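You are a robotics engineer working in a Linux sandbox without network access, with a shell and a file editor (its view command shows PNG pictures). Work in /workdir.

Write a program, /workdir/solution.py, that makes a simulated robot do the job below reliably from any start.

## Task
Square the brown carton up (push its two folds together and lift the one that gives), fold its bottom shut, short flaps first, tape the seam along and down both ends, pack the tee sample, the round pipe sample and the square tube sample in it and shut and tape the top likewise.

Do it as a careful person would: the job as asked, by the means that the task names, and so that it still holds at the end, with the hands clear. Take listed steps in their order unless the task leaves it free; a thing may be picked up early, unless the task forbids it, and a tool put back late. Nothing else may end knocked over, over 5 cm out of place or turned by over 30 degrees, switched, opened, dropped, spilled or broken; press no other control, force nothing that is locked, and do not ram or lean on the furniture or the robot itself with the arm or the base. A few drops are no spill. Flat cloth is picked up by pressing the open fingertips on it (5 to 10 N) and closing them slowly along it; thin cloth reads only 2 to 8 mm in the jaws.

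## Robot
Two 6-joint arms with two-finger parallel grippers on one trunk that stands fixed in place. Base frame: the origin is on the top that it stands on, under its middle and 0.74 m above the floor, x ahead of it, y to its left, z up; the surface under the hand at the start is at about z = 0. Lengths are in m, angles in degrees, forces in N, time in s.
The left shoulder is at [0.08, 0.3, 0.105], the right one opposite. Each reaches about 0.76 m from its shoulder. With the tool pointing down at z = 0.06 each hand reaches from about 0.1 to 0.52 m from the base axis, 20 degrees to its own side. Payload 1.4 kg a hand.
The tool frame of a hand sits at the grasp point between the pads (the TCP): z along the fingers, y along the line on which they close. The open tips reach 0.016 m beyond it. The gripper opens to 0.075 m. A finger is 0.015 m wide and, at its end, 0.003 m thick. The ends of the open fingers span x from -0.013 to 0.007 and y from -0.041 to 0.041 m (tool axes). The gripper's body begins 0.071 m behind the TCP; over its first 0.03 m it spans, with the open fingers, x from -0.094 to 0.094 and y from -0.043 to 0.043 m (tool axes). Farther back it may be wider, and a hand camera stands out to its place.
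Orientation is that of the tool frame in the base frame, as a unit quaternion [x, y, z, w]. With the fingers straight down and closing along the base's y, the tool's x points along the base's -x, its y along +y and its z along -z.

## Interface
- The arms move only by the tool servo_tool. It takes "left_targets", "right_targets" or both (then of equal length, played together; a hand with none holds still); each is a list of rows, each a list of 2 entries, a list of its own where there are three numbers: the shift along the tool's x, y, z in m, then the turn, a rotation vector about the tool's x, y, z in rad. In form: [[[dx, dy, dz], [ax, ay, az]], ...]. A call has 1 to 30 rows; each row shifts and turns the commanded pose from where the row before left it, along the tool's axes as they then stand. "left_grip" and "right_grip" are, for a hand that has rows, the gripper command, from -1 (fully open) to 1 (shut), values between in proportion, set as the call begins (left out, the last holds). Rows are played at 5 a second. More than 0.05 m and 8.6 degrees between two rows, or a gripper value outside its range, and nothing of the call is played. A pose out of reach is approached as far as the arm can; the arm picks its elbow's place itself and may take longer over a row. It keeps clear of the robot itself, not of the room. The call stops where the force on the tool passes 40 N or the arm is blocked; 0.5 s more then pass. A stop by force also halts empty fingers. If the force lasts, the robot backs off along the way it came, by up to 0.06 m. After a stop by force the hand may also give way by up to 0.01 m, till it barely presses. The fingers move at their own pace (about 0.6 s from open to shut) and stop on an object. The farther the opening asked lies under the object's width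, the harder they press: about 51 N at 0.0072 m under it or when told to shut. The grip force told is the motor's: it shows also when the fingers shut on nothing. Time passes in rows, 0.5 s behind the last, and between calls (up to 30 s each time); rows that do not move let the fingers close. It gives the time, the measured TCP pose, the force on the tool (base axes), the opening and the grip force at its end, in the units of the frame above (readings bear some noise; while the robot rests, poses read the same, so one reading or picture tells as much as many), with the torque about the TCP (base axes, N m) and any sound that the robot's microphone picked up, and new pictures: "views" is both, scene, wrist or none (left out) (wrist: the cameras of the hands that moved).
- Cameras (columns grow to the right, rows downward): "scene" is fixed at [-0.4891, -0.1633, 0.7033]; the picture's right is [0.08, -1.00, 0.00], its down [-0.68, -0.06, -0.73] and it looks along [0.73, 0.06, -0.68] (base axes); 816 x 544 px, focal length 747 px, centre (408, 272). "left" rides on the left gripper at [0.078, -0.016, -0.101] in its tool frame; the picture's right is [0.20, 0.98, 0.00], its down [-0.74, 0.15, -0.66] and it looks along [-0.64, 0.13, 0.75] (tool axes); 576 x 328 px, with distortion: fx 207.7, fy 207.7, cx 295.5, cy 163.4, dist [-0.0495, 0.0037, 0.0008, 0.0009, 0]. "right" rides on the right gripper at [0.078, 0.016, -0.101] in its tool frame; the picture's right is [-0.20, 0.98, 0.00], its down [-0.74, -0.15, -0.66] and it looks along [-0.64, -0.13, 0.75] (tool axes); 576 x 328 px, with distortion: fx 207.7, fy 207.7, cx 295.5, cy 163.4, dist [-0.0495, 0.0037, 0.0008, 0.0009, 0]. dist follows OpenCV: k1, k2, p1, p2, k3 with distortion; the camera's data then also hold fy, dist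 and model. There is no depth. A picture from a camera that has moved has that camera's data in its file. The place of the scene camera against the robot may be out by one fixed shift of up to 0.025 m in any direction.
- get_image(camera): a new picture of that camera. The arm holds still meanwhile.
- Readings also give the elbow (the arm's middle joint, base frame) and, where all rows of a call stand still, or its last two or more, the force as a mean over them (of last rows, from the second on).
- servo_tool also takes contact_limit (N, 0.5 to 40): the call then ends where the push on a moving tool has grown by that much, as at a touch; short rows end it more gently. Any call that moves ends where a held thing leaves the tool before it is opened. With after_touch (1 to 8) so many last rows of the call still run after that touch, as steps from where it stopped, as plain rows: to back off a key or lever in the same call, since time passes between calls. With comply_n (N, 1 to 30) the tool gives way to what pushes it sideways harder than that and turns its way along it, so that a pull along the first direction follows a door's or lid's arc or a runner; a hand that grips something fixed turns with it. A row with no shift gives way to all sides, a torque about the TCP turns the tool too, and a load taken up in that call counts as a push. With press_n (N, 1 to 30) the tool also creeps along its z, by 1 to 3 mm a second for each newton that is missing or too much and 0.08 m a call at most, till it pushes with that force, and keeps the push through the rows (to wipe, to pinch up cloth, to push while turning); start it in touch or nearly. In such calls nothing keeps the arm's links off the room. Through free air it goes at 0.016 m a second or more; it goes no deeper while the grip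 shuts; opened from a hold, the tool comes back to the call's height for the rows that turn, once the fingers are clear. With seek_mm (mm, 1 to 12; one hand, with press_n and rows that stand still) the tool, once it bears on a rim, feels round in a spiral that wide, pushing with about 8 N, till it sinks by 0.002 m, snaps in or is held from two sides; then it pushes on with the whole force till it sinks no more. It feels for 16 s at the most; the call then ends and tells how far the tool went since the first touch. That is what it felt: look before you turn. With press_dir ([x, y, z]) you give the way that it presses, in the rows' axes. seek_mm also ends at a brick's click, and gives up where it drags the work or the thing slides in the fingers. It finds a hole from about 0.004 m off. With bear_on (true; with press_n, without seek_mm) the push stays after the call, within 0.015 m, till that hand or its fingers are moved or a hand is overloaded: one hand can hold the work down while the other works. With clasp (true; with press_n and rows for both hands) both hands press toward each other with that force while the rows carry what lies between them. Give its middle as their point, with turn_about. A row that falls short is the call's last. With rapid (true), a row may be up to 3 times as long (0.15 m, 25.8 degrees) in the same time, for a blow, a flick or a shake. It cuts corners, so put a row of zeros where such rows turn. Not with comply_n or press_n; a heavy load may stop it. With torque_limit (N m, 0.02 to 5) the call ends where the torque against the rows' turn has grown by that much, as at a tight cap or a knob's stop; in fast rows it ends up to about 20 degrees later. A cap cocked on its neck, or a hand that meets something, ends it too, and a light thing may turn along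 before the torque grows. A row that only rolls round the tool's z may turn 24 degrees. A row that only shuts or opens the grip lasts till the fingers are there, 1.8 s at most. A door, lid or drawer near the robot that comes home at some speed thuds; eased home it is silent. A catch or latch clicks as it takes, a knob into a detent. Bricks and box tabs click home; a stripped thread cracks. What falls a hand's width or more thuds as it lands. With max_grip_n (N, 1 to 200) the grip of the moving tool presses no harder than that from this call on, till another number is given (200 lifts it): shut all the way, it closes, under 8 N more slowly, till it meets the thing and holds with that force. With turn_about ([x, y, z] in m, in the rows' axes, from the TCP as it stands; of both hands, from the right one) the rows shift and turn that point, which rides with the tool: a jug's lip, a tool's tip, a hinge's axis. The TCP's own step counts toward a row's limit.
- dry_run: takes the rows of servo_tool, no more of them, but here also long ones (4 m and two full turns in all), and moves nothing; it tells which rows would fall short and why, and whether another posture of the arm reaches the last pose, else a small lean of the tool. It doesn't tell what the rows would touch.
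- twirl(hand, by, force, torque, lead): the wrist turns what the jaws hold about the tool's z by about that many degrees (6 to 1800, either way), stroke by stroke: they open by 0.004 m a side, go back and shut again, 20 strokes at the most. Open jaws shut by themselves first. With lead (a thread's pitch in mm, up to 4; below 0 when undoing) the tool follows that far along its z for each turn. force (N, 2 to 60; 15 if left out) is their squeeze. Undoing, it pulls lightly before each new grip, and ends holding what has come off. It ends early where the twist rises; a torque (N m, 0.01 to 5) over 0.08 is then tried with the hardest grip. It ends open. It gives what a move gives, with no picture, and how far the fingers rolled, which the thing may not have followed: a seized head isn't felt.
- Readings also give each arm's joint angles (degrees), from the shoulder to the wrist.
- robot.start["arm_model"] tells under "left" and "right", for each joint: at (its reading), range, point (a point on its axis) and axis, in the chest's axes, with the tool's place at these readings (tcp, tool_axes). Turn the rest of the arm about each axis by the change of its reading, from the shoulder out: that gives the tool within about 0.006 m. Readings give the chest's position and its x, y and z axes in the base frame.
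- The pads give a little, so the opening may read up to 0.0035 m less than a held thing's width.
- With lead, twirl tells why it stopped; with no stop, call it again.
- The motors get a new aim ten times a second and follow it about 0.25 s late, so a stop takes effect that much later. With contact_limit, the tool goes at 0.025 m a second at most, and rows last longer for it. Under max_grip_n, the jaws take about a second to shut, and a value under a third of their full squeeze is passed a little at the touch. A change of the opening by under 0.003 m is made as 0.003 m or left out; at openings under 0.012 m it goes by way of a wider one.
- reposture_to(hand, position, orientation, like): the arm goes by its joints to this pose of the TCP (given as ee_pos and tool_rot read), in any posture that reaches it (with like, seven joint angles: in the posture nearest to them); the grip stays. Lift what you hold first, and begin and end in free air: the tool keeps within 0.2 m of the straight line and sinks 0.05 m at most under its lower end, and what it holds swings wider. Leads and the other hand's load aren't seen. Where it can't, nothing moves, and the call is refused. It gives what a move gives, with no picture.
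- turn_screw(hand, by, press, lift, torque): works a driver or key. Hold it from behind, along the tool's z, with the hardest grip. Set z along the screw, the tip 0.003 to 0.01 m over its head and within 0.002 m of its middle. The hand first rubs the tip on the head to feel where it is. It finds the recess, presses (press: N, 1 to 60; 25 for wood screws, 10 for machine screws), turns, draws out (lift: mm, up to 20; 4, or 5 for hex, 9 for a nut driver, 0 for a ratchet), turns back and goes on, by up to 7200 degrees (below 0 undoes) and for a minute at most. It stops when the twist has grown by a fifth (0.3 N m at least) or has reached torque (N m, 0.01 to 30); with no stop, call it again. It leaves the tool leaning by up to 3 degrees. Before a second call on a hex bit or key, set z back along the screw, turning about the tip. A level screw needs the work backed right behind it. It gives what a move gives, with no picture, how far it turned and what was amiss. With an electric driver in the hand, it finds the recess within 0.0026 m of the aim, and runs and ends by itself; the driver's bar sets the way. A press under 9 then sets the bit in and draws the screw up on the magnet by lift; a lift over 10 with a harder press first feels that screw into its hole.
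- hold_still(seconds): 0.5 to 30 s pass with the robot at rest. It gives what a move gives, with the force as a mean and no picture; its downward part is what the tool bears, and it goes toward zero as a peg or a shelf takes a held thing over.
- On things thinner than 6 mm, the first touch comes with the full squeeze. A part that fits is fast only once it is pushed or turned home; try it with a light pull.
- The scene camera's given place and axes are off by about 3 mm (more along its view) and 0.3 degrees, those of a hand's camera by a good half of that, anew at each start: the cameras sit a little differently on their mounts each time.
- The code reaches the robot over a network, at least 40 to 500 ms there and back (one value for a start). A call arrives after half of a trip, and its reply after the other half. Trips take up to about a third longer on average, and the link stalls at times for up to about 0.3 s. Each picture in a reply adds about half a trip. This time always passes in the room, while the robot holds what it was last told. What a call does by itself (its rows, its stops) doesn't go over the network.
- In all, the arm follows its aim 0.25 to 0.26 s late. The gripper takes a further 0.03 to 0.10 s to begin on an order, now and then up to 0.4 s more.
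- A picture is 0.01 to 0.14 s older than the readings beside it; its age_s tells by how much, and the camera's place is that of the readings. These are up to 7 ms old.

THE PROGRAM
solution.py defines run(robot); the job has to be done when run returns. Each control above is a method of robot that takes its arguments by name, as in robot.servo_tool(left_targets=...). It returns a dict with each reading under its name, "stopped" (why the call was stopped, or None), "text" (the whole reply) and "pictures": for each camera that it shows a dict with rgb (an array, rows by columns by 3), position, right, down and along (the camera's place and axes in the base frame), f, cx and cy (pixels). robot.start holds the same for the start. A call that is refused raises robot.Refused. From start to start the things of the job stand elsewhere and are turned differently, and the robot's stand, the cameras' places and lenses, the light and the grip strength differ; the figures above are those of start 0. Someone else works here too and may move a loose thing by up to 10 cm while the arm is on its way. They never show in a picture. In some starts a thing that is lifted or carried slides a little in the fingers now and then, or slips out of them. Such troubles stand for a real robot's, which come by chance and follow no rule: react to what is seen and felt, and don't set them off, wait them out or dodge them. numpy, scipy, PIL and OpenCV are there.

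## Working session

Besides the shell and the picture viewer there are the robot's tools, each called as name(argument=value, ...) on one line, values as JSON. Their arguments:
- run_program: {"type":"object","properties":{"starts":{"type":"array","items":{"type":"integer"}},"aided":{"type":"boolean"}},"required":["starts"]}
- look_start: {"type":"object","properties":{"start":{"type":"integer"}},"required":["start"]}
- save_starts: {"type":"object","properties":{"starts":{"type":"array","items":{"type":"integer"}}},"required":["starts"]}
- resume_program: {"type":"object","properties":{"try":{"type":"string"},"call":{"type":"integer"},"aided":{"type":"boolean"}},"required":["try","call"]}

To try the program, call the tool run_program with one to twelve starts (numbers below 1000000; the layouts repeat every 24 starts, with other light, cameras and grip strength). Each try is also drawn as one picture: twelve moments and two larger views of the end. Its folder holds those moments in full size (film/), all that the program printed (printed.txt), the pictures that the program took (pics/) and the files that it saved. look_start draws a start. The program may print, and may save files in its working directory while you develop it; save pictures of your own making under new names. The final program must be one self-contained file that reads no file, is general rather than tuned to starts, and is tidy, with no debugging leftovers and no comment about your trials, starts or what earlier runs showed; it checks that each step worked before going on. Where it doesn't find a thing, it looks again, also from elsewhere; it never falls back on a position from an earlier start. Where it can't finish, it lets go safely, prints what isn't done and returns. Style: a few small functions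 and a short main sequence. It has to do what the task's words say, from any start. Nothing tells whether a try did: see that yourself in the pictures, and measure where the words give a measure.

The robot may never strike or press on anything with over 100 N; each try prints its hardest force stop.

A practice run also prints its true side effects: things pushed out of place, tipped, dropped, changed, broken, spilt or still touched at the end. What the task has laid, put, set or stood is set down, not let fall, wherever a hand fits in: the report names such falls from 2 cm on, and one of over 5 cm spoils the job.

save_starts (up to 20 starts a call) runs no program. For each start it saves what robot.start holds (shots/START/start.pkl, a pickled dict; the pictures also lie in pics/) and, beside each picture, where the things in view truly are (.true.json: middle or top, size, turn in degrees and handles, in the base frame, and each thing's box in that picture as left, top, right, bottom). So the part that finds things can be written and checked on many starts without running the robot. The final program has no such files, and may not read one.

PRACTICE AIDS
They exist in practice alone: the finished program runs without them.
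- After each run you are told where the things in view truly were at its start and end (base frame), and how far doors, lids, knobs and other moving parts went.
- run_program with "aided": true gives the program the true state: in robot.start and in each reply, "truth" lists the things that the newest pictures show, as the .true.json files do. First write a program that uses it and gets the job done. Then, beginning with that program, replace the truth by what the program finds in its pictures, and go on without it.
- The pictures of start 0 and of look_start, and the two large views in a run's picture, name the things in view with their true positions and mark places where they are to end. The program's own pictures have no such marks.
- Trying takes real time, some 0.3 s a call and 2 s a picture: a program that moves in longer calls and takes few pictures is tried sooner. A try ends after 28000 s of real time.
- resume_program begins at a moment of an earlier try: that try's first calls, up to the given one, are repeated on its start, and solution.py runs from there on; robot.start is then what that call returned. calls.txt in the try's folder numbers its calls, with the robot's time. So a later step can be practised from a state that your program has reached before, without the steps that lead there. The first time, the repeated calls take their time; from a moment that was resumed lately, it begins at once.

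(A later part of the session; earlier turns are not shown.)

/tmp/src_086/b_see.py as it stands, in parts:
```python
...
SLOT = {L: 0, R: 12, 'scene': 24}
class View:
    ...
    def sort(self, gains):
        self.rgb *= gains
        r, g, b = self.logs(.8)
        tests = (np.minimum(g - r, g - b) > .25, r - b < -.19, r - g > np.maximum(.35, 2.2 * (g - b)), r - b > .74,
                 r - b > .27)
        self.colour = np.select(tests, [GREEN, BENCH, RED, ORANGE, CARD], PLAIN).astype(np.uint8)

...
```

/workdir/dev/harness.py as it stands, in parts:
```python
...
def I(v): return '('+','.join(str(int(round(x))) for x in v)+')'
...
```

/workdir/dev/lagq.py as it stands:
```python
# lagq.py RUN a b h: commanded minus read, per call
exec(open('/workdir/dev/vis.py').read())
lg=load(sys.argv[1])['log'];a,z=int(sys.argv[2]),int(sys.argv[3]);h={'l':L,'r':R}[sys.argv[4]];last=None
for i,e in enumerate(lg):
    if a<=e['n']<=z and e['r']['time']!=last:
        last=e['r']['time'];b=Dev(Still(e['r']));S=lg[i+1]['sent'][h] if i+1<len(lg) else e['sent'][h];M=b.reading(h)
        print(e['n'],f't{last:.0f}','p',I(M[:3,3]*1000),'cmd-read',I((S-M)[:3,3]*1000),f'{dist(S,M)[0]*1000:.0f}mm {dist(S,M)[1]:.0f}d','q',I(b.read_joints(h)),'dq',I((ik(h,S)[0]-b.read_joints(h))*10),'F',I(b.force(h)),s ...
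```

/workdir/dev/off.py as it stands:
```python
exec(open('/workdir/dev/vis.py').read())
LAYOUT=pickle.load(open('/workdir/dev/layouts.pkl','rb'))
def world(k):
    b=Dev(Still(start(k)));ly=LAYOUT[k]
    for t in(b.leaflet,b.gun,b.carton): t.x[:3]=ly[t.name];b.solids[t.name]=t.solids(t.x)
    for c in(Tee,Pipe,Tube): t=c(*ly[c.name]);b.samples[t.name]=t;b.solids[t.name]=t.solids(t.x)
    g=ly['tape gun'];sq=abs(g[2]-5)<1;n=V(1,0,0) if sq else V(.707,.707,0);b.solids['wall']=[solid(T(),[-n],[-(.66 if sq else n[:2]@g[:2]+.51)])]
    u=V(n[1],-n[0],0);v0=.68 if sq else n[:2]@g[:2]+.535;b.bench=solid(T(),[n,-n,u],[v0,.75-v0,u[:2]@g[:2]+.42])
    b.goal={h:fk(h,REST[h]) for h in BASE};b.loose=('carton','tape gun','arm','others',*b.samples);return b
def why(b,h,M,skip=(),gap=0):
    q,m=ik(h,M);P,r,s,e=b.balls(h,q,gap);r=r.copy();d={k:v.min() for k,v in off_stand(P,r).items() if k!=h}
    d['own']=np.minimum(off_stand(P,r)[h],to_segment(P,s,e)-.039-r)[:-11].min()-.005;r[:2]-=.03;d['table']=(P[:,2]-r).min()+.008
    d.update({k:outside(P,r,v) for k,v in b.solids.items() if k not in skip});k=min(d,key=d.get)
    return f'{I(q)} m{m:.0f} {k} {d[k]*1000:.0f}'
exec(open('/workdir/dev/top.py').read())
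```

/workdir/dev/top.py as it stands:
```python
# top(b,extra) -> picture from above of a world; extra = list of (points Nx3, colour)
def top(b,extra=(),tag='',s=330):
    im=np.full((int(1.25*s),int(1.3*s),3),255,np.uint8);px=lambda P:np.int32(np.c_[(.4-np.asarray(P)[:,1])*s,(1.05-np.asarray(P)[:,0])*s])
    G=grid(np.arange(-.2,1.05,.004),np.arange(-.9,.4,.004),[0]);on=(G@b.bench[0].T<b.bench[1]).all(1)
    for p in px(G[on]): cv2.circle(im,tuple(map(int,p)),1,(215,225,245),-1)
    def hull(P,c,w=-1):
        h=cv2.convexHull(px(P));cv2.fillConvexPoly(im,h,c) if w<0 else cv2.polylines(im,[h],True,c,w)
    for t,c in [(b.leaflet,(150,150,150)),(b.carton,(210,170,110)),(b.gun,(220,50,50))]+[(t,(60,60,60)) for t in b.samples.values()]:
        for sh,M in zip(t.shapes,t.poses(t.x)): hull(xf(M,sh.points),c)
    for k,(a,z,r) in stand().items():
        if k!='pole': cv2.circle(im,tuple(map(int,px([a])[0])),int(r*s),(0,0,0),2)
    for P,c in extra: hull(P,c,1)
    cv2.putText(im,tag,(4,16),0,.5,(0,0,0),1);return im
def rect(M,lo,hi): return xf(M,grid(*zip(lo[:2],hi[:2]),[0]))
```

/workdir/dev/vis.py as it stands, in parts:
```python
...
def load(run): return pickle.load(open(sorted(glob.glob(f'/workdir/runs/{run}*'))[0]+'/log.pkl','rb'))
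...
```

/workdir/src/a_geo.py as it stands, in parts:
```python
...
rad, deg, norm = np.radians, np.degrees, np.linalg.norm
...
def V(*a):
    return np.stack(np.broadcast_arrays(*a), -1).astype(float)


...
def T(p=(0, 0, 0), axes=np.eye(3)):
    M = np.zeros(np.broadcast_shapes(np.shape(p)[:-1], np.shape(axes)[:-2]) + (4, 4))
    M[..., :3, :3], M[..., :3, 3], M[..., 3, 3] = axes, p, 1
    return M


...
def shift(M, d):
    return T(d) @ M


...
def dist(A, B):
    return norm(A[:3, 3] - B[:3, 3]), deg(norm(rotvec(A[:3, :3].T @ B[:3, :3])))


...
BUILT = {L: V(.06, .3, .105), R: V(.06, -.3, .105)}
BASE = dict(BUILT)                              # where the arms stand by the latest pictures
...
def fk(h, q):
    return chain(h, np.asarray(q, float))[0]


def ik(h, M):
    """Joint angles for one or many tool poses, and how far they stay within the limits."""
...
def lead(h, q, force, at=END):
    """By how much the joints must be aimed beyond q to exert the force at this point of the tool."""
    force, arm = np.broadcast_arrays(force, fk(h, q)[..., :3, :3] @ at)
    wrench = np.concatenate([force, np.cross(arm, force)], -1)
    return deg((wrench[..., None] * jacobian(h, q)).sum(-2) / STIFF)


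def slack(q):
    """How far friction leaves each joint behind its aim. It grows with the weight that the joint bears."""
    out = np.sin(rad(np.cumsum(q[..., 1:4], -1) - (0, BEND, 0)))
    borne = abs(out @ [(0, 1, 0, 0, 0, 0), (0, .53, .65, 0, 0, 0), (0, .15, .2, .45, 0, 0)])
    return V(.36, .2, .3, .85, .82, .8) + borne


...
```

```bash
cd /workdir; python3 dev/lagq.py 087_start20 139 175 r | cut -c1-170; for s in 0 1 2 3 13 16; do grep -h "#rake\|hover\|hook" runs/087_start$s/printed.txt | cut -c1-90; done
```

```text
139 t257 p (377,-476,83) cmd-read (7,5,25) 27mm 4d q (-31,17,93,69,10,104) dq (3,-28,-17,12,-23,10) F (-1,-1,-8) 
143 t268 p (672,-449,246) cmd-read (12,6,41) 43mm 8d q (-18,32,66,10,-4,46) dq (4,2,-26,-54,-17,2) F (-14,3,-9) 
144 t274 p (796,-336,311) cmd-read (-20,2,57) 60mm 11d q (-3,63,41,-44,-2,-9) dq (3,3,-39,-74,3,-23) F (-22,-1,-5) 
145 t276 p (802,-336,256) cmd-read (0,0,0) 0mm 0d q (-3,64,47,-47,-2,-9) dq (0,0,0,0,0,0) F (0,0,-1) stopped in row 7 (right hand):
146 t277 p (805,-337,244) cmd-read (-3,0,12) 12mm 3d q (-3,64,47,-45,-2,-9) dq (1,-2,-1,-23,2,-2) F (0,0,0) 
147 t279 p (805,-337,244) cmd-read (-3,0,12) 12mm 3d q (-3,64,47,-45,-2,-9) dq (1,-2,-1,-23,2,-2) F (-1,0,-1) 
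148 t281 p (784,-336,250) cmd-read (-27,1,90) 95mm 13d q (-3,57,59,-50,-2,-9) dq (1,-51,1,-74,1,-15) F (20,-1,-5) 
149 t284 p (784,-336,251) cmd-read (-27,1,90) 94mm 13d q (-3,57,59,-50,-2,-9) dq (1,-49,-1,-74,0,-14) F (21,-1,-6) 
150 t286 p (786,-336,261) cmd-read (0,0,0) 0mm 0d q (-3,55,57,-43,-2,-9) dq (0,0,0,0,0,0) F (2,0,0) stopped in row 3 (right hand):
151 t287 p (789,-337,242) cmd-read (-3,0,19) 19mm 4d q (-3,56,57,-39,-2,-9) dq (0,-2,-2,-36,1,-2) F (2,0,-2) 
158 t298 p (790,-336,262) cmd-read (0,0,0) 0mm 0d q (-3,55,53,-34,-1,-9) dq (0,0,0,0,0,0) F (2,-1,0) stopped in row 5 (right hand):
159 t299 p (792,-337,246) cmd-read (-1,1,16) 16mm 3d q (-3,55,53,-31,-2,-9) dq (1,-2,0,-32,1,-1) F (-2,0,-1) 
160 t300 p (792,-337,242) cmd-read (-1,0,20) 20mm 4d q (-3,55,53,-30,-1,-9) dq (0,-2,-3,-36,0,-1) F (1,1,0) 
161 t302 p (770,-338,254) cmd-read (-19,1,86) 88mm 12d q (-3,48,63,-33,-2,-9) dq (1,-47,-5,-62,0,-14) F (19,-1,-3) 
162 t304 p (769,-338,255) cmd-read (-19,1,85) 87mm 11d q (-3,48,63,-33,-2,-9) dq (1,-46,-6,-62,0,-14) F (19,-1,-3) 
163 t313 p (593,-450,168) cmd-read (-1,0,41) 41mm 6d q (-18,26,76,30,5,61) dq (-4,-38,-3,-6,-8,30) F (14,-4,-1) 
164 t318 p (372,-476,84) cmd-read (0,4,15) 16mm 3d q (-32,16,95,67,10,98) dq (-4,-25,-1,10,-19,8) F (8,-3,-2) 
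165 t319 p (372,-476,50) cmd-read (6,0,-2) 6mm 2d q (-32,17,102,59,10,98) dq (-4,4,1,-13,-19,6) F (0,0,-1) 
166 t320 p (373,-477,47) cmd-read (4,2,-1) 5mm 2d q (-32,17,102,58,10,98) dq (-4,1,1,-9,-20,-8) F (0,1,-2) 
167 t321 p (371,-475,46) cmd-read (1,3,13) 14mm 2d q (-32,17,102,58,10,98) dq (-3,-19,-4,10,-19,-7) F (7,-3,-4) 
168 t322 p (370,-475,46) cmd-read (9,-2,22) 24mm 4d q (-32,17,102,59,9,98) dq (-4,-20,-21,8,-18,-9) F (0,1,-8) 
169 t323 p (374,-477,39) cmd-read (5,1,-2) 5mm 2d q (-32,17,103,56,10,98) dq (-3,5,-1,-10,-19,-9) F (2,1,0) 
170 t324 p (370,-481,32) cmd-read (-1,2,-4) 5mm 1d q (-32,18,103,56,11,98) dq (-3,4,6,-7,-9,-8) F (1,0,0) 
171 t326 p (371,-482,30) cmd-read (-2,2,-7) 7mm 1d q (-32,19,104,55,11,97) dq (-2,6,8,-8,-7,-5) F (1,1,1) 
172 t327 p (372,-482,29) cmd-read (-2,2,-10) 11mm 1d q (-32,18,104,55,11,97) dq (-3,9,12,-13,-7,-5) F (1,0,3) 
173 t328 p (371,-482,29) cmd-read (1,-5,-4) 7mm 1d q (-32,19,104,55,11,97) dq (-3,12,-7,-4,7,-8) F (-6,3,0) 
174 t330 p (371,-482,29) cmd-read (1,-5,-4) 6mm 1d q (-32,19,104,55,11,97) dq (-3,11,-7,-3,7,-5) F (-5,4,0) 
175 t331 p (377,-480,85) cmd-read (-2,2,13) 13mm 1d q (-31,17,93,67,11,98) dq (5,-19,-4,14,6,10) F (-1,-1,-5) 
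#rake square tube sample (0,18,10,160) 0.023
#51 hover |r p(784,-380,290) e(0,2,-4) a(0,0,0) F(-18,2,-6) g22 W2.0 C(156,-198,6)(-45,0,0
#60 hook 0.006 |r p(782,-379,221) e(-1,4,9) a(0,-1,0) F(-1,1,1) g22 W2.0 C(156,-198,6)(-45
#rake square tube sample (0,18,10,160) 0.043
#49 hover |r p(765,-460,298) e(-1,3,3) a(0,0,0) F(-18,4,-4) g22 W2.0 C(148,-225,6)(-46,0,0
#55 hook 0.017 |r p(765,-460,232) e(-1,3,8) a(0,-1,0) F(1,-1,0) g22 W2.0 C(148,-225,6)(-46
#rake square tube sample (-2,22,10,160) 0.015
#108 hover |r p(794,-233,300) e(-3,-2,10) a(0,-1,0) F(-13,-2,-3) g22 W2.0 C(176,-219,6)(-4
#113 hook 0.019 |r p(796,-232,230) e(-1,0,6) a(0,-1,0) F(-1,0,0) g22 W2.0 C(176,-219,6)(-4
#rake square tube sample (35,26,16,142) 0.012
#111 hover |r p(783,-322,285) e(0,0,-1) a(1,0,0) F(-20,-2,-3) g22 W2.0 C(156,-198,6)(-45,0
#114 hook 0.023 |r p(783,-321,229) e(-1,0,2) a(0,0,0) F(-2,0,1) g22 W2.0 C(156,-198,6)(-45
#rake square tube sample (34,21,11,151) 0.009
#183 hover |r p(802,-325,297) e(0,0,0) a(0,0,0) F(-21,0,-5) g22 W2.0 C(156,-198,6)(-45,0,0
#188 hook 0.015 |r p(802,-324,231) e(0,1,2) a(0,0,0) F(-3,-1,-1) g22 W2.0 C(156,-198,6)(-4
#rake square tube sample (11,20,9,161) 0.015
#84 hover |r p(779,-422,295) e(-2,3,2) a(1,0,0) F(-23,3,-4) g22 W2.0 C(209,-189,6)(-34,0,0
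#95 hook 0.002 |r p(777,-422,215) e(-3,3,13) a(0,-1,0) F(-2,0,2) g22 W2.0 C(209,-189,6)(-3
#rake square tube sample (2,23,10,162) 0.017
#73 hover |r p(776,-451,313) e(-4,3,22) a(0,-3,0) F(1,0,0) g22 W2.0 C(187,-255,8)(-67,-1,0
#85 hook -0.003 |r p(778,-450,208) e(-2,5,12) a(-1,-2,0) F(-1,-1,1) g22 W2.0 C(187,-255,8)
```

```bash
cd /workdir; ls runs/087_start20; grep -n "^ *145\|^ *150\|^ *158\|^ *148" runs/087_start20/calls.txt | cut -c1-400; grep -l "arm was blocked" runs/*/printed.txt | tr '\n' ' '
```

```text
calls.txt
film
film.png
log.pkl
pics
printed.txt
solution.py
145:145 276.2 s servo_tool
148:148 280.7 s servo_tool
150:150 286.2 s servo_tool
158:158 297.6 s servo_tool
runs/054_start12/printed.txt runs/056_start12/printed.txt runs/065_start12/printed.txt runs/066_start12/printed.txt runs/080_start12/printed.txt runs/085_start0/printed.txt runs/085_start12/printed.txt runs/086_start0/printed.txt runs/086_start13/printed.txt runs/086_start23/printed.txt runs/086_start9/printed.txt runs/087_start1/printed.txt runs/087_start2/printed.txt runs/087_start20/printed.txt runs/087_start4/printed.txt 
```

```bash
cd /workdir; cat > dev/blk.py <<'EOF'
# lag statistics: for every servo call, lag at its start and its end, and whether it was blocked
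exec(open('/workdir/dev/off.py').read())
rows=[]
for d in sorted(glob.glob('/workdir/runs/08[5-7]*')):
    log=pickle.load(open(d+'/log.pkl','rb'))['log']
    for i in range(1,len(log)-1):
        e,p,nx=log[i],log[i-1],log[i+1]
        if e['r']['time']==p['r']['time']: continue
        st=e['r']['stopped'] or ''
        for h in BASE:
            if 'blocked' in st and h not in st: continue
            rd=lambda r:T(r[h+'_ee_pos'],Rotation.from_quat(r[h+'_tool_rot']).as_matrix())
            A,B=rd(p['r']),rd(e['r']);S0,S1=e['sent'][h],nx['sent'][h]
            if 'blocked' in st:
                print(d[-11:],e['n'],h[0],st[11:18],'lag0',I((S0-A)[:3,3]*1000),f'{dist(S0,A)[1]:.0f}d','moved',I((B-A)[:3,3]*1000),'goal step',I((e['goal'][h]-p['goal'][h])[:3,3]*1000),'push',sum(norm(f) for f,_ in e['push'][h]).__round__(0),f"dt{e['r']['time']-p['r']['time']:.1f}")
            elif not st and dist(S0,S1)[0]>0: rows.append((dist(S1,B)[0],dist(S1,B)[1],dist(A,B)[0],dist(S0,S1)[0],dist(S0,A)[0],sum(norm(f) for f,_ in e['push'][h]),e['r']['time']-p['r']['time'],d[-11:],e['n'],h))
rows.sort(key=lambda r:-r[0])
print('not blocked: lag end, deg, moved, cmd step, lag start, push, dt')
for r in rows[:25]: print('%.0f %.0f mv%.0f cmd%.0f l0 %.0f p%.0f dt%.1f'%(r[0]*1000,r[1],r[2]*1000,r[3]*1000,r[4]*1000,r[5],r[6]),*r[7:])
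EOF
python3 dev/blk.py
```

```text
Traceback (most recent call last):
  File "/workdir/dev/blk.py", line 13, in <module>
    A,B=rd(p['r']),rd(e['r']);S0,S1=e['sent'][h],nx['sent'][h]
                                    ~^^^^^^^^
KeyError: 'sent'
```

```bash
cd /workdir; sed -i "s/runs\/08\[5-7\]\*/runs\/08[6-7]*/" dev/blk.py; python3 dev/blk.py
```

```text
/086_start0 59 r row 2 ( lag0 (-10,5,30) 7d moved (2,-1,0) goal step (0,0,14) push 0 dt1.7
/086_start0 109 r row 2 ( lag0 (-11,5,31) 8d moved (0,-1,-1) goal step (0,0,13) push 0 dt1.6
/086_start0 159 r row 2 ( lag0 (-10,6,31) 8d moved (1,-1,0) goal step (0,0,13) push 0 dt1.6
086_start13 59 r row 2 ( lag0 (-10,5,27) 7d moved (3,-1,0) goal step (0,0,18) push 0 dt1.8
086_start13 225 l row 7 ( lag0 (-38,49,-49) 16d moved (2,-2,3) goal step (0,0,0) push 15.0 dt2.9
086_start13 296 l row 7 ( lag0 (-43,45,-46) 16d moved (2,-2,3) goal step (0,0,0) push 15.0 dt2.9
086_start23 89 r row 2 ( lag0 (-17,7,31) 8d moved (6,-2,-7) goal step (0,0,10) push 0 dt1.5
086_start23 147 r row 11  lag0 (-14,8,59) 8d moved (5,2,29) goal step (0,0,60) push 0 dt3.3
/086_start9 274 l row 7 ( lag0 (-35,46,-50) 15d moved (4,-1,2) goal step (0,0,0) push 15.0 dt2.8
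/087_start1 600 l row 20  lag0 (6,2,6) 1d moved (-152,169,-78) goal step (-140,168,-149) push 0 dt19.7
/087_start1 603 l ft hand lag0 (0,0,0) 0d moved (48,29,-16) goal step (31,-9,87) push 0 dt1.0
/087_start1 604 l row 1 ( lag0 (-48,-29,16) 13d moved (-10,-8,-7) goal step (-1,-28,25) push 0 dt0.8
/087_start1 616 l row 17  lag0 (-1,-2,-1) 1d moved (-80,-34,-171) goal step (-45,-29,-182) push 0 dt18.1
/087_start2 647 l row 1 ( lag0 (-115,-25,-95) 27d moved (9,6,2) goal step (0,0,0) push 10.0 dt1.5
/087_start2 710 l row 1 ( lag0 (-109,-33,-91) 25d moved (8,5,2) goal step (0,0,0) push 10.0 dt1.5
087_start20 145 r row 7 ( lag0 (-20,2,57) 11d moved (6,-1,-55) goal step (0,0,-40) push 0 dt2.7
087_start20 150 r row 3 ( lag0 (-27,1,90) 13d moved (2,0,10) goal step (0,0,30) push 0 dt2.3
087_start20 158 r row 5 ( lag0 (-3,0,19) 4d moved (1,0,20) goal step (0,0,30) push 0 dt10.3
087_start20 204 r row 2 ( lag0 (-15,3,36) 8d moved (3,-1,-30) goal step (0,0,-15) push 0 dt1.7
087_start20 209 r row 3 ( lag0 (-28,3,89) 13d moved (3,0,11) goal step (0,0,30) push 0 dt2.4
087_start20 217 r row 5 ( lag0 (-2,0,15) 3d moved (1,0,16) goal step (0,0,30) push 0 dt10.1
/087_start4 536 l row 1 ( lag0 (-98,-18,-98) 24d moved (8,6,3) goal step (0,0,0) push 10.0 dt1.8
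/087_start4 598 l row 1 ( lag0 (-101,-26,-98) 24d moved (9,7,4) goal step (0,0,0) push 10.0 dt1.9
/087_start4 637 l row 3 ( lag0 (-94,-24,-86) 23d moved (8,6,3) goal step (-4,-4,-10) push 10.0 dt2.3
not blocked: lag end, deg, moved, cmd step, lag start, push, dt
151 27 mv1 cmd10 l0 150 p10 dt1.4 /087_start2 645 left
150 27 mv1 cmd9 l0 142 p10 dt0.9 /087_start2 643 left
148 27 mv4 cmd30 l0 122 p19 dt0.9 /086_start6 1561 left
147 40 mv1 cmd12 l0 138 p28 dt1.2 087_start10 222 right
146 25 mv12 cmd20 l0 136 p10 dt1.3 /087_start2 708 left
145 39 mv1 cmd11 l0 137 p28 dt1.1 /086_start5 112 right
144 26 mv6 cmd30 l0 122 p19 dt0.8 /086_start6 1947 left
143 24 mv2 cmd23 l0 127 p10 dt1.8 /087_start4 596 left
143 39 mv1 cmd12 l0 133 p28 dt1.1 087_start10 173 right
142 24 mv7 cmd22 l0 128 p10 dt1.4 /087_start2 641 left
142 26 mv6 cmd30 l0 118 p19 dt1.1 /086_start4 1608 left
141 39 mv2 cmd12 l0 132 p28 dt1.1 087_start10 343 right
141 38 mv1 cmd11 l0 132 p28 dt1.2 087_start19 144 right
140 24 mv3 cmd25 l0 121 p10 dt1.9 /087_start4 534 left
139 36 mv9 cmd11 l0 135 p26 dt1.2 087_start10 225 right
138 37 mv5 cmd13 l0 147 p28 dt1.1 087_start10 223 right
138 36 mv14 cmd9 l0 139 p24 dt1.2 087_start10 226 right
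138 37 mv2 cmd33 l0 107 p22 dt1.4 087_start10 221 right
137 25 mv7 cmd30 l0 116 p19 dt0.9 /086_start6 1752 left
137 37 mv3 cmd11 l0 129 p28 dt1.3 /087_start4 167 right
137 35 mv2 cmd28 l0 111 p22 dt1.1 /086_start5 111 right
136 23 mv1 cmd15 l0 125 p10 dt1.0 /087_start2 706 left
136 37 mv2 cmd12 l0 127 p28 dt1.2 087_start19 247 right
136 35 mv12 cmd13 l0 131 p26 dt1.0 /086_start5 115 right
135 36 mv8 cmd4 l0 138 p28 dt1.2 087_start10 224 right
```

```bash
cd /workdir; cat > dev/blk2.py <<'EOF'
exec(open('/workdir/dev/off.py').read())
def show(run,ns):
    lg=pickle.load(open('/workdir/runs/'+run+'/log.pkl','rb'));log={e['n']:e for e in lg['log']}
    for n in ns:
        e,p=log[n],log[n-1];h=R
        bo=[v[3]['borne'][R] for v in lg['views'] if v[3]['borne'][R] and v[0]<n+5][-1]
        BASE.update({k:BUILT[k]+e['fix'][SLOT[k]+6:][:3] for k in BASE});off=e['fix'][SLOT[h]:][:6]
        rd=lambda r:T(r[h+'_ee_pos'],Rotation.from_quat(r[h+'_tool_rot']).as_matrix())
        q=ik(h,e['goal'][h])[0];ah=(slack(q)+e['bias'][h][1])*e['side'][h]+e['bias'][h][0]+sum(lead(h,q,*x) for x in bo)
        S1=shift(fk(h,q+ah-off),BUILT[h]-BASE[h]);A,B=rd(p['r']),rd(e['r']);S0=e['sent'][h]
        print(run,n,(e['r']['stopped'] or 'ok')[:17],'A',I(A[:3,3]*1000),'S0-A',I((S0-A)[:3,3]*1000),'S1-A',I((S1-A)[:3,3]*1000),'B-A',I((B-A)[:3,3]*1000),'qS1',I(ik(h,S1)[0]),'m%.0f'%ik(h,S1)[1],'F0',I(p['r'][h+'_wrist_force']),f"dt{e['r']['time']-p['r']['time']:.1f}")
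show('087_start20',[144,145,148,150,158,161,163,202,203,204,209,217])
show('087_start0',[51,52,53,54,61,62,63]);show('087_start13',[84,85,86]);show('087_start3',[183,184,185]);show('086_start0',[58,59]);show('086_start23',[88,89,147])
EOF
python3 dev/blk2.py
```

```text
087_start20 144 ok A (672,-449,246) S0-A (12,6,41) S1-A (103,115,122) B-A (123,114,65) qS1 (-2,55,50,-57,-1,-11) m26 F0 (-14,3,-9) dt5.9
087_start20 145 stopped in row 7  A (796,-336,311) S0-A (-20,2,57) S1-A (-14,1,-1) B-A (6,-1,-55) qS1 (-2,58,57,-64,-1,-11) m24 F0 (-22,-1,-5) dt2.7
087_start20 148 ok A (805,-337,244) S0-A (-3,0,12) S1-A (-47,2,97) B-A (-20,1,7) qS1 (-2,47,67,-60,-2,-11) m28 F0 (-1,0,-1) dt1.6
087_start20 150 stopped in row 3  A (784,-336,251) S0-A (-27,1,90) S1-A (-28,1,129) B-A (2,0,10) qS1 (-2,45,61,-52,-2,-11) m36 F0 (21,-1,-6) dt2.3
087_start20 158 stopped in row 5  A (789,-337,242) S0-A (-3,0,19) S1-A (-27,2,139) B-A (1,0,20) qS1 (-2,45,58,-45,-1,-11) m38 F0 (2,0,-2) dt10.3
087_start20 161 ok A (792,-337,242) S0-A (-1,0,20) S1-A (-41,0,99) B-A (-22,-1,13) qS1 (-3,39,70,-42,-2,-11) m46 F0 (1,1,0) dt1.8
087_start20 163 ok A (769,-338,255) S0-A (-19,1,85) S1-A (-397,-134,-156) B-A (-177,-112,-87) qS1 (-34,10,98,68,8,97) m20 F0 (19,-1,-3) dt8.8
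087_start20 202 ok A (669,-468,254) S0-A (11,3,46) S1-A (106,134,113) B-A (125,133,58) qS1 (-2,56,50,-57,0,-11) m25 F0 (-16,5,-8) dt5.6
087_start20 203 ok A (794,-335,313) S0-A (-19,1,55) S1-A (-13,1,-3) B-A (2,-1,-39) qS1 (-2,58,57,-64,0,-11) m24 F0 (-16,0,-4) dt2.3
087_start20 204 stopped in row 2  A (796,-337,274) S0-A (-15,3,36) S1-A (-15,3,20) B-A (3,-1,-30) qS1 (-2,59,58,-66,0,-11) m22 F0 (2,0,0) dt1.7
087_start20 209 stopped in row 3  A (780,-337,249) S0-A (-28,3,89) S1-A (-29,3,128) B-A (3,0,11) qS1 (-2,46,64,-59,0,-11) m29 F0 (20,-1,-6) dt2.4
087_start20 217 stopped in row 5  A (785,-338,245) S0-A (-2,0,15) S1-A (-28,3,134) B-A (1,0,16) qS1 (-2,46,61,-52,1,-11) m36 F0 (0,0,0) dt10.1
087_start0 51 ok A (683,-483,261) S0-A (11,4,51) S1-A (81,105,92) B-A (98,99,29) qS1 (-7,55,50,-53,-5,-5) m26 F0 (-15,5,-9) dt5.2
087_start0 52 ok A (782,-384,290) S0-A (-17,6,63) S1-A (-14,6,4) B-A (-1,1,-32) qS1 (-7,57,58,-61,-5,-5) m27 F0 (-18,2,-6) dt2.1
087_start0 53 ok A (781,-384,258) S0-A (-13,5,36) S1-A (-13,5,21) B-A (0,0,-16) qS1 (-7,58,60,-64,-5,-5) m24 F0 (2,0,0) dt1.2
087_start0 54 ok A (780,-384,242) S0-A (-13,5,37) S1-A (-13,5,33) B-A (0,0,-2) qS1 (-7,58,60,-64,-5,-5) m24 F0 (3,0,2) dt1.3
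087_start0 61 ok A (779,-382,220) S0-A (-11,4,31) S1-A (-142,19,72) B-A (-126,14,6) qS1 (-7,24,110,-73,-5,-5) m15 F0 (-1,1,1) dt5.4
087_start0 62 ok A (653,-368,226) S0-A (-16,5,66) S1-A (-16,5,146) B-A (0,0,69) qS1 (-7,18,99,-57,-5,-5) m31 F0 (12,-2,-7) dt1.7
087_start0 63 ok A (653,-368,295) S0-A (-16,5,76) S1-A (-207,-221,-199) B-A (-80,-209,-96) qS1 (-41,38,58,75,5,103) m13 F0 (-1,-1,-11) dt9.5
087_start13 84 ok A (676,-495,230) S0-A (14,-2,37) S1-A (92,74,113) B-A (110,71,57) qS1 (-9,66,36,-52,2,-9) m9 F0 (-16,6,-10) dt6.4
087_start13 85 ok A (786,-424,287) S0-A (-17,3,56) S1-A (-13,2,-2) B-A (-1,-1,-36) qS1 (-9,66,45,-60,2,-9) m19 F0 (-23,3,-4) dt2.3
087_start13 86 ok A (785,-425,251) S0-A (-12,3,34) S1-A (-12,3,19) B-A (0,0,-15) qS1 (-9,67,47,-63,2,-9) m21 F0 (1,0,0) dt1.3
087_start3 183 ok A (770,-328,252) S0-A (6,7,53) S1-A (19,9,101) B-A (39,2,41) qS1 (-1,74,14,-36,0,-12) m-1 F0 (-18,1,-8) dt5.0
087_start3 184 ok A (809,-326,293) S0-A (-20,7,59) S1-A (-15,7,1) B-A (0,0,-36) qS1 (-1,69,36,-51,0,-12) m10 F0 (-21,0,-5) dt2.3
087_start3 185 ok A (809,-326,257) S0-A (-15,8,37) S1-A (-15,8,22) B-A (0,0,-15) qS1 (-1,69,39,-54,0,-12) m12 F0 (-2,-1,-1) dt1.2
086_start0 58 ok A (777,-383,219) S0-A (-11,5,33) S1-A (-11,5,29) B-A (-1,0,-1) qS1 (-7,61,63,-70,-4,-4) m18 F0 (0,-1,0) dt1.3
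086_start0 59 stopped in row 2  A (776,-384,218) S0-A (-10,5,30) S1-A (-18,6,93) B-A (2,-1,0) qS1 (-7,56,59,-65,-4,-4) m23 F0 (-1,1,0) dt1.7
086_start23 88 ok A (791,-421,232) S0-A (-17,7,33) S1-A (-17,7,29) B-A (-1,0,-2) qS1 (-10,73,46,-75,-4,-4) m13 F0 (0,0,0) dt1.2
086_start23 89 stopped in row 2  A (790,-421,230) S0-A (-17,7,31) S1-A (-25,9,89) B-A (6,-2,-7) qS1 (-10,68,44,-71,-4,-4) m17 F0 (2,0,0) dt1.5
086_start23 147 stopped in row 11 A (695,-379,237) S0-A (-14,8,59) S1-A (-18,9,138) B-A (5,2,29) qS1 (-7,27,89,-58,-1,-7) m30 F0 (10,-4,-7) dt3.3
```

```bash
cd /workdir; ls runs/087_start20/film runs/087_start20/pics | head -60 | tr '\n' ' '; grep -v '^ *$' runs/087_start20/printed.txt | head -60 | grep "leaflet\|slid\|edge" | cut -c1-160
```

```text
runs/087_start20/film: 00_0s.png 01_21s.png 02_61s.png 03_91s.png 04_119s.png 05_151s.png 06_189s.png 07_234s.png 08_289s.png 09_337s.png 10_395s.png 11_405s.png  runs/087_start20/pics: 000_left.json 000_left.png 000_right.json 000_right.png 000_scene.json 000_scene.png 001_scene.json 001_scene.png 002_right.json 002_right.png 003_left.json 003_left.png 010_left.json 010_left.png 014_right.json 014_right.png 015_scene.json 015_scene.png 017_left.json 017_left.png 020_right.json 020_right.png 023_left.json 023_left.png 026_right.json 026_right.png 028_right.json 028_right.png 031_right.json 031_right.png 034_right.json 034_right.png 036_right.json 036_right.png 039_right.json 039_right.png 042_right.json 042_right.png 047_left.json 047_left.png 048_right.json 048_right.png 049_scene.json 049_scene.png 068_left.json #3 find leaflet 3v 0.58 (362,41,-30)  err (4,-2)(0)
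#12 find leaflet 6v 0.58 (360,43,-30)  err (2,0)(0)
#22 find leaflet 8v 0.67 (357,43,-31)  err (-1,0)(-1)
#leaflet left (386,71,-25,103,26) 0.011
#37 find leaflet 3v 0.47 (356,48,-31)  err (-2,5)(-1)
#46 edge |l p(158,106,95) e(-1,-1,3) a(-1,0,0) F(2,2,-1) g3 W2.0 C(164,-189,6)(-43,0,0)
#50 slid |l p(182,106,95) e(-1,-3,3) a(-1,0,-1) F(-2,-2,-2) g3 W2.0 C(164,-189,6)(-43,0,0)
#55 find leaflet 3v 0.45 (379,55,-27)  err (-3,4)(0)
== leaflet @55 t112 W2.0 C(164,-189,6)(-43,0,0)
== leaflet @157 t287 W2.0 C(164,-189,6)(-43,0,0)
== leaflet @182 t336 W2.0 C(164,-189,6)(-43,0,0)
```

View /workdir/runs/087_start20/film.png

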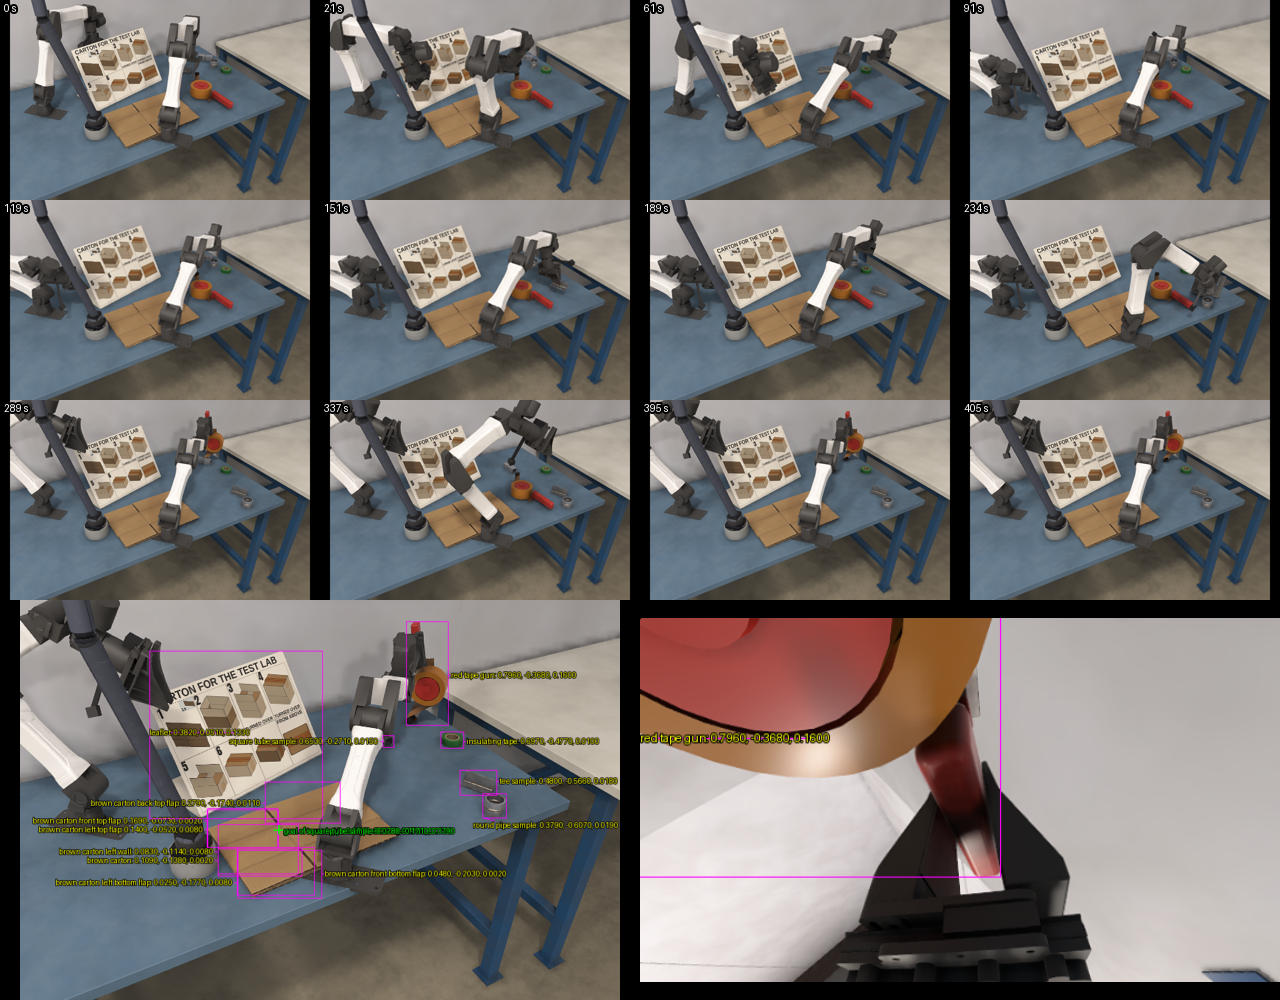

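```bash
cd /workdir; grep -v '^ *$' runs/087_start20/printed.txt | grep -n "tube\|pipe\|ident" | cut -c1-170 | head -20; cat src/e_survey.py
```

```text
35:#91 NOT FOUND round pipe sample 3v
36:#94 NOT FOUND round pipe sample 3v
37:#98 find round pipe sample 5v 0.51 (741,-399,82)  err (2,1)(-69)
38:#grasp round pipe sample (0,-3,40,-4) 0.011
40:#spot round pipe sample (379,-604,65) 0.013
42:#125 find round pipe sample 3v 0.77 (380,-608,70)  err (1,-1)(-63)
47:#rake square tube sample (0,18,10,160) 0.033
65:#rake square tube sample (0,18,10,160) 0.033


# ---------------------------------------------------------------- getting to know the bench

CELLS = grid(np.arange(-.2, 1, .005), np.arange(-1, .6, .005), [0]).reshape(-1, 240, 3)


class Job(Bot):
    """The robot together with what it knows of the things."""

    def __init__(self, robot):
        super().__init__(robot)
        self.leaflet, self.gun = Leaflet(.45, -.05, -60), Gun(.35, -.4, 0)
        self.carton, self.samples = Carton(.2, -.1, -70, 2, 0, 0, 0, 0), {}
        self.first, self.held = self.joints(L), None     # held: a thing and its pose in the right hand
        self.bare = np.zeros(CELLS.shape[:2], bool)      # the cells that were seen as bare bench


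def glance(b, h, target, slant=.6, distance=.3, roll=0):
    """A picture of the target, from above and from the arm's own side."""
    b.peer(h, target, unit((target - BASE[h]) * (1, 1, 0)) * slant - Z, distance, roll)
    return b.look(h)


def chart(b, views):
    """Notes where the bench is bare, and takes its far edge behind the leaflet for a wall."""
    b.align(views)
    blue = np.max([v.at(np.subtract(*v.logs(1)[::-2]), v.pixels(CELLS)) * ~v.hidden(CELLS) for v in views], 0)
    b.bare = blue > .19
    broad = cv2.morphologyEx(np.uint8(blue > .28), cv2.MORPH_OPEN, np.ones((9, 9))) > 0
    if broad.sum() > 400:
        normals = rz(b.leaflet.x[2] + np.arange(-25, 26))[:, :, 1]
        far = np.percentile(CELLS[broad] @ normals.T, 99.8, axis=0)
        i = np.argmin(far - normals @ b.leaflet.pose[:3, 3])
        P, r, _, _ = b.balls(L, b.first)
        hull = ConvexHull(CELLS[broad, :2]).equations
        b.bench = solid(T(), np.c_[hull[:, :2], 0 * hull[:, 2]], -hull[:, 2])
        b.solids['wall'] = [solid(T(), [-normals[i]], [-max(far[i] - .03, (P @ normals[i] + r).max() + .002)])]


def covered(view, things):
    """The pixels in which these things stand."""
    image = np.zeros(view.colour.shape, np.uint8)
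    for thing in things:
        for shape, M in zip(thing.shapes, thing.poses(thing.x)):
            corners = cv2.convexHull(np.int32(view.pixels(xf(M, shape.points))))
            cv2.polylines(cv2.fillConvexPoly(image, corners, 1), [corners], True, 1, 7)
    return image > 0


def small_things(b, views):
    """Places where something as large as a sample stands on the open bench and belongs to nothing known."""
    P = CELLS + Z * .018
    seen = np.array([~v.hidden(P) & ~v.at(covered(v, (b.leaflet, b.gun, b.carton)), v.pixels(P), True) for v in views])
    full = seen & [v.at(v.colour, v.pixels(P)) != BENCH for v in views]
    known = outside(CELLS[..., None, :] + Z * .002, .008, b.obstacles(['clutter', 'others', 'wall'])) < 0
    known |= np.min(list(off_stand(CELLS, .05).values()), 0) < 0
    known |= outside(CELLS[..., None, :], -.025, b.solids['wall']) < 0
    ring = np.float32(abs(norm(grid(*[np.arange(-14, 15)] * 2), axis=1) - 12.5) < 2).reshape(29, 29)
    rough = cv2.filter2D(np.float32(~b.bare & ~known), -1, ring / ring.sum())
    score = cv2.blur(np.float32(full.sum(0) / (seen.sum(0) + .5) * ~known), (7, 7)) - 2 * rough
    score[known | (outside(CELLS[..., None, :], 0, [b.bench]) > -.03) | (norm(CELLS - BASE[R], axis=-1) > .9)] = 0
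    score[cv2.blur(np.float32(b.bare), (9, 9)) > .97] = 0
    places = []
    while score.max() > .3 and len(places) < 10:
        places.append(CELLS.reshape(-1, 3)[score.argmax()])
        score[norm(CELLS - places[-1], axis=-1) < .065] = 0
    return places


def identify(b, p, views):
    """Each kind of sample fitted to the thing at p, in the three views that show it from nearest."""
    views = sorted(views, key=lambda view: norm(view.pose[:3, 3] - p) + view.hidden(p[None] + Z * .018)[0])[:3]
    kinds = [kind(*p[:2], 0) for kind in (Tee, Pipe, Tube)]
    for kind in kinds:
        kind.share, kind.x, _, _ = seek(b, kind, views, (.04, .04, 90), .006)
    return kinds


def match(fits):
    """The three samples that fit best, each at a place of its own."""
    choices = [trio for trio in product(*zip(*fits))
               if all(norm(s.x[:2] - t.x[:2]) > .035 for s, t in combinations(trio, 2))]
    return max(choices, key=lambda trio: sum(sample.share for sample in trio), default=[])


def find_samples(b, views):
    """Looks closely at each small thing on the bench, till the three samples are known."""
    def sure(least):
        return sum(sample.share > least for sample in match(fits)) == 3

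    tried, fits = [], []
    for spot in ((.6, -.25), (.45, -.55), (.65, -.45), (.35, -.15), (.25, -.6)):
        with suppress(Blocked):
            views = views + glance(b, R, V(*spot, 0), .5)
        chart(b, views)
        for p in small_things(b, views):
            if not sure(.62) and all(norm(p - q) > .03 for q in tried):
                tried.append(p)
                with suppress(Blocked):
                    views = views + glance(b, R, p + Z * .02, .5, .22)
                fits.append(identify(b, p, views))
        if sure(.55):
            break
    for sample in match(fits):
        if sample.share > .45:
            b.samples[sample.name] = sample
            note(b, sample)
    b.solids['others'] = [box(T(p), (-.03, -.03, 0), (.03, .03, .03)) for p in small_things(b, views)
                          if outside(p[None] + Z * .002, .05, b.obstacles(['clutter'])) > 0]


def survey(b):
    """Finds the things, and from their pictures learns how far the robot's readings are off."""
    b.solids, b.samples, views = {}, {}, b.look('scene', R, L)
    if not find(b, [b.leaflet], views, (.3, .45, 90), .03, .2):
        raise Trouble('the leaflet is not to be seen')
    chart(b, views)
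    b.solids.update(clutter=[solid(T(), [Z], [.06])], leaflet=Thing.solids(b.leaflet, b.leaflet.x))
    for h in BASE:
        b.travel(h, fk(h, np.r_[b.joints(h)[0], -22, 88, 75, 0, 0]))
    b.solids['clutter'] += [(N, d + .015) for N, d in b.leaflet.solids(b.leaflet.x)]
    views += glance(b, L, V(.2, 0, 0)) + glance(b, R, V(.3, -.25, 0), .2) + b.look('scene')
    find(b, [b.carton], views, (.3, .35, 90), .1)
    find(b, [b.leaflet], views, (.1, .1, 20), .03)
    middle = xf(b.carton.pose, X * .075)
    for slant, roll in ((.8, -70), (.5, 70)):
        views += glance(b, L, middle, slant, .3, roll) + glance(b, R, middle + X * .08, slant - .3, .3, roll)
    views += glance(b, R, V(.4, -.5, 0))
    b.correct(0 * DOUBT, b.prior)                        # the close views tell more than the far ones did
    if not find(b, [b.carton], views[6:], (.3, .35, 90), .04, .7):
        raise Trouble('the carton is not to be seen')
    find(b, [b.carton], views[3:6], (.02, .02, 4), .03, .7)
    find(b, [b.gun], views, (.35, .4, 180))
    find(b, [b.leaflet], views[3:], (.1, .1, 20))
    find_samples(b, views)
    del b.solids['clutter']
    missing = {kind.name for kind in (Carton, Gun, Tee, Pipe, Tube)} - set(b.solids)
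    if missing:
        raise Trouble('not found: ' + ', '.join(sorted(missing)))
```

```bash
cd /workdir; sed -n '120,200p' dev/harness.py; grep -v '^ *$' runs/087_start20/printed.txt | head -26 | cut -c1-200; python3 - <<'EOF'
exec(open('/workdir/dev/off.py').read())
lg=pickle.load(open('runs/087_start20/log.pkl','rb'))
last=None
for e in lg['log']:
    t=[v for k,v in e['seen'].items() if 'tube' in k]
    if t and I(V(*t[0]['centre'])*1000)!=last: last=I(V(*t[0]['centre'])*1000);print(e['n'],last,t[0].get('yaw'))
print({k:v[2]['x'] for k,v in lg['marks']['s0']['samples'].items()})
EOF
```

```text
def identify(b,p,views):
    k=_identify(b,p,views);print('#ID',I(p*1000),*[f'{t.share:.2f}' for t in k],I(max(k,key=lambda t:t.share).x*MM));return k
#3 find leaflet 3v 0.58 (362,41,-30)  err (4,-2)(0)
#12 find carton 6v 0.95 (112,-137,-43,2,0,0,0,0)  err (3,1)(0,0)
#12 find leaflet 6v 0.58 (360,43,-30)  err (2,0)(0)
#22 find carton 5v 0.93 (108,-138,-43,2,0,1,0,0)  err (0,0)(0,0)
#22 find carton 3v 0.92 (109,-138,-43,2,0,1,0,0)  err (0,0)(0,0)
#22 find tape gun 11v 0.84 (400,-412,50)  err (-1,-2)(0)
#22 find leaflet 8v 0.67 (357,43,-31)  err (-1,0)(-1)
#ID (700,-485,0) 0.17 0.19 0.24 (692,-506,45)
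#ID (735,-405,0) 0.30 0.72 0.28 (743,-401,0)
#ID (625,-255,0) 0.90 0.32 0.40 (625,-245,-66)
#ID (825,-345,0) 0.60 0.30 0.89 (818,-337,89)
== s0 @32 t77 W2.0 C(164,-189,6)(-43,0,0)
#leaflet left (386,71,-25,103,26) 0.011
#37 find leaflet 3v 0.47 (356,48,-31)  err (-2,5)(-1)
! room #41 left -0.008
! room #42 left -0.008
! room #43 left -0.008
! room #44 left -0.008
! room #45 left -0.008
#46 edge |l p(158,106,95) e(-1,-1,3) a(-1,0,0) F(2,2,-1) g3 W2.0 C(164,-189,6)(-43,0,0)
! room #46 left -0.027
! room #47 left -0.027
! room #48 left -0.027
! room #49 left -0.027
#50 slid |l p(182,106,95) e(-1,-3,3) a(-1,0,-1) F(-2,-2,-2) g3 W2.0 C(164,-189,6)(-43,0,0)
! room #50 left -0.008
1 (814,-338,15) 89.0
146 (812,-338,15) 88.0
148 (790,-337,15) 84.0
150 (783,-337,15) 82.0
151 (769,-335,15) 76.0
152 (768,-334,15) 76.0
159 (757,-332,15) 73.0
160 (755,-331,15) 73.0
161 (735,-325,15) 63.0
163 (653,-271,15) 48.0
{'tee sample': array([  0.6254,  -0.2446, -65.9157]), 'round pipe sample': array([ 0.7432, -0.4008, -0.4956]), 'square tube sample': array([ 0.818 , -0.3372, 88.6563])}
```

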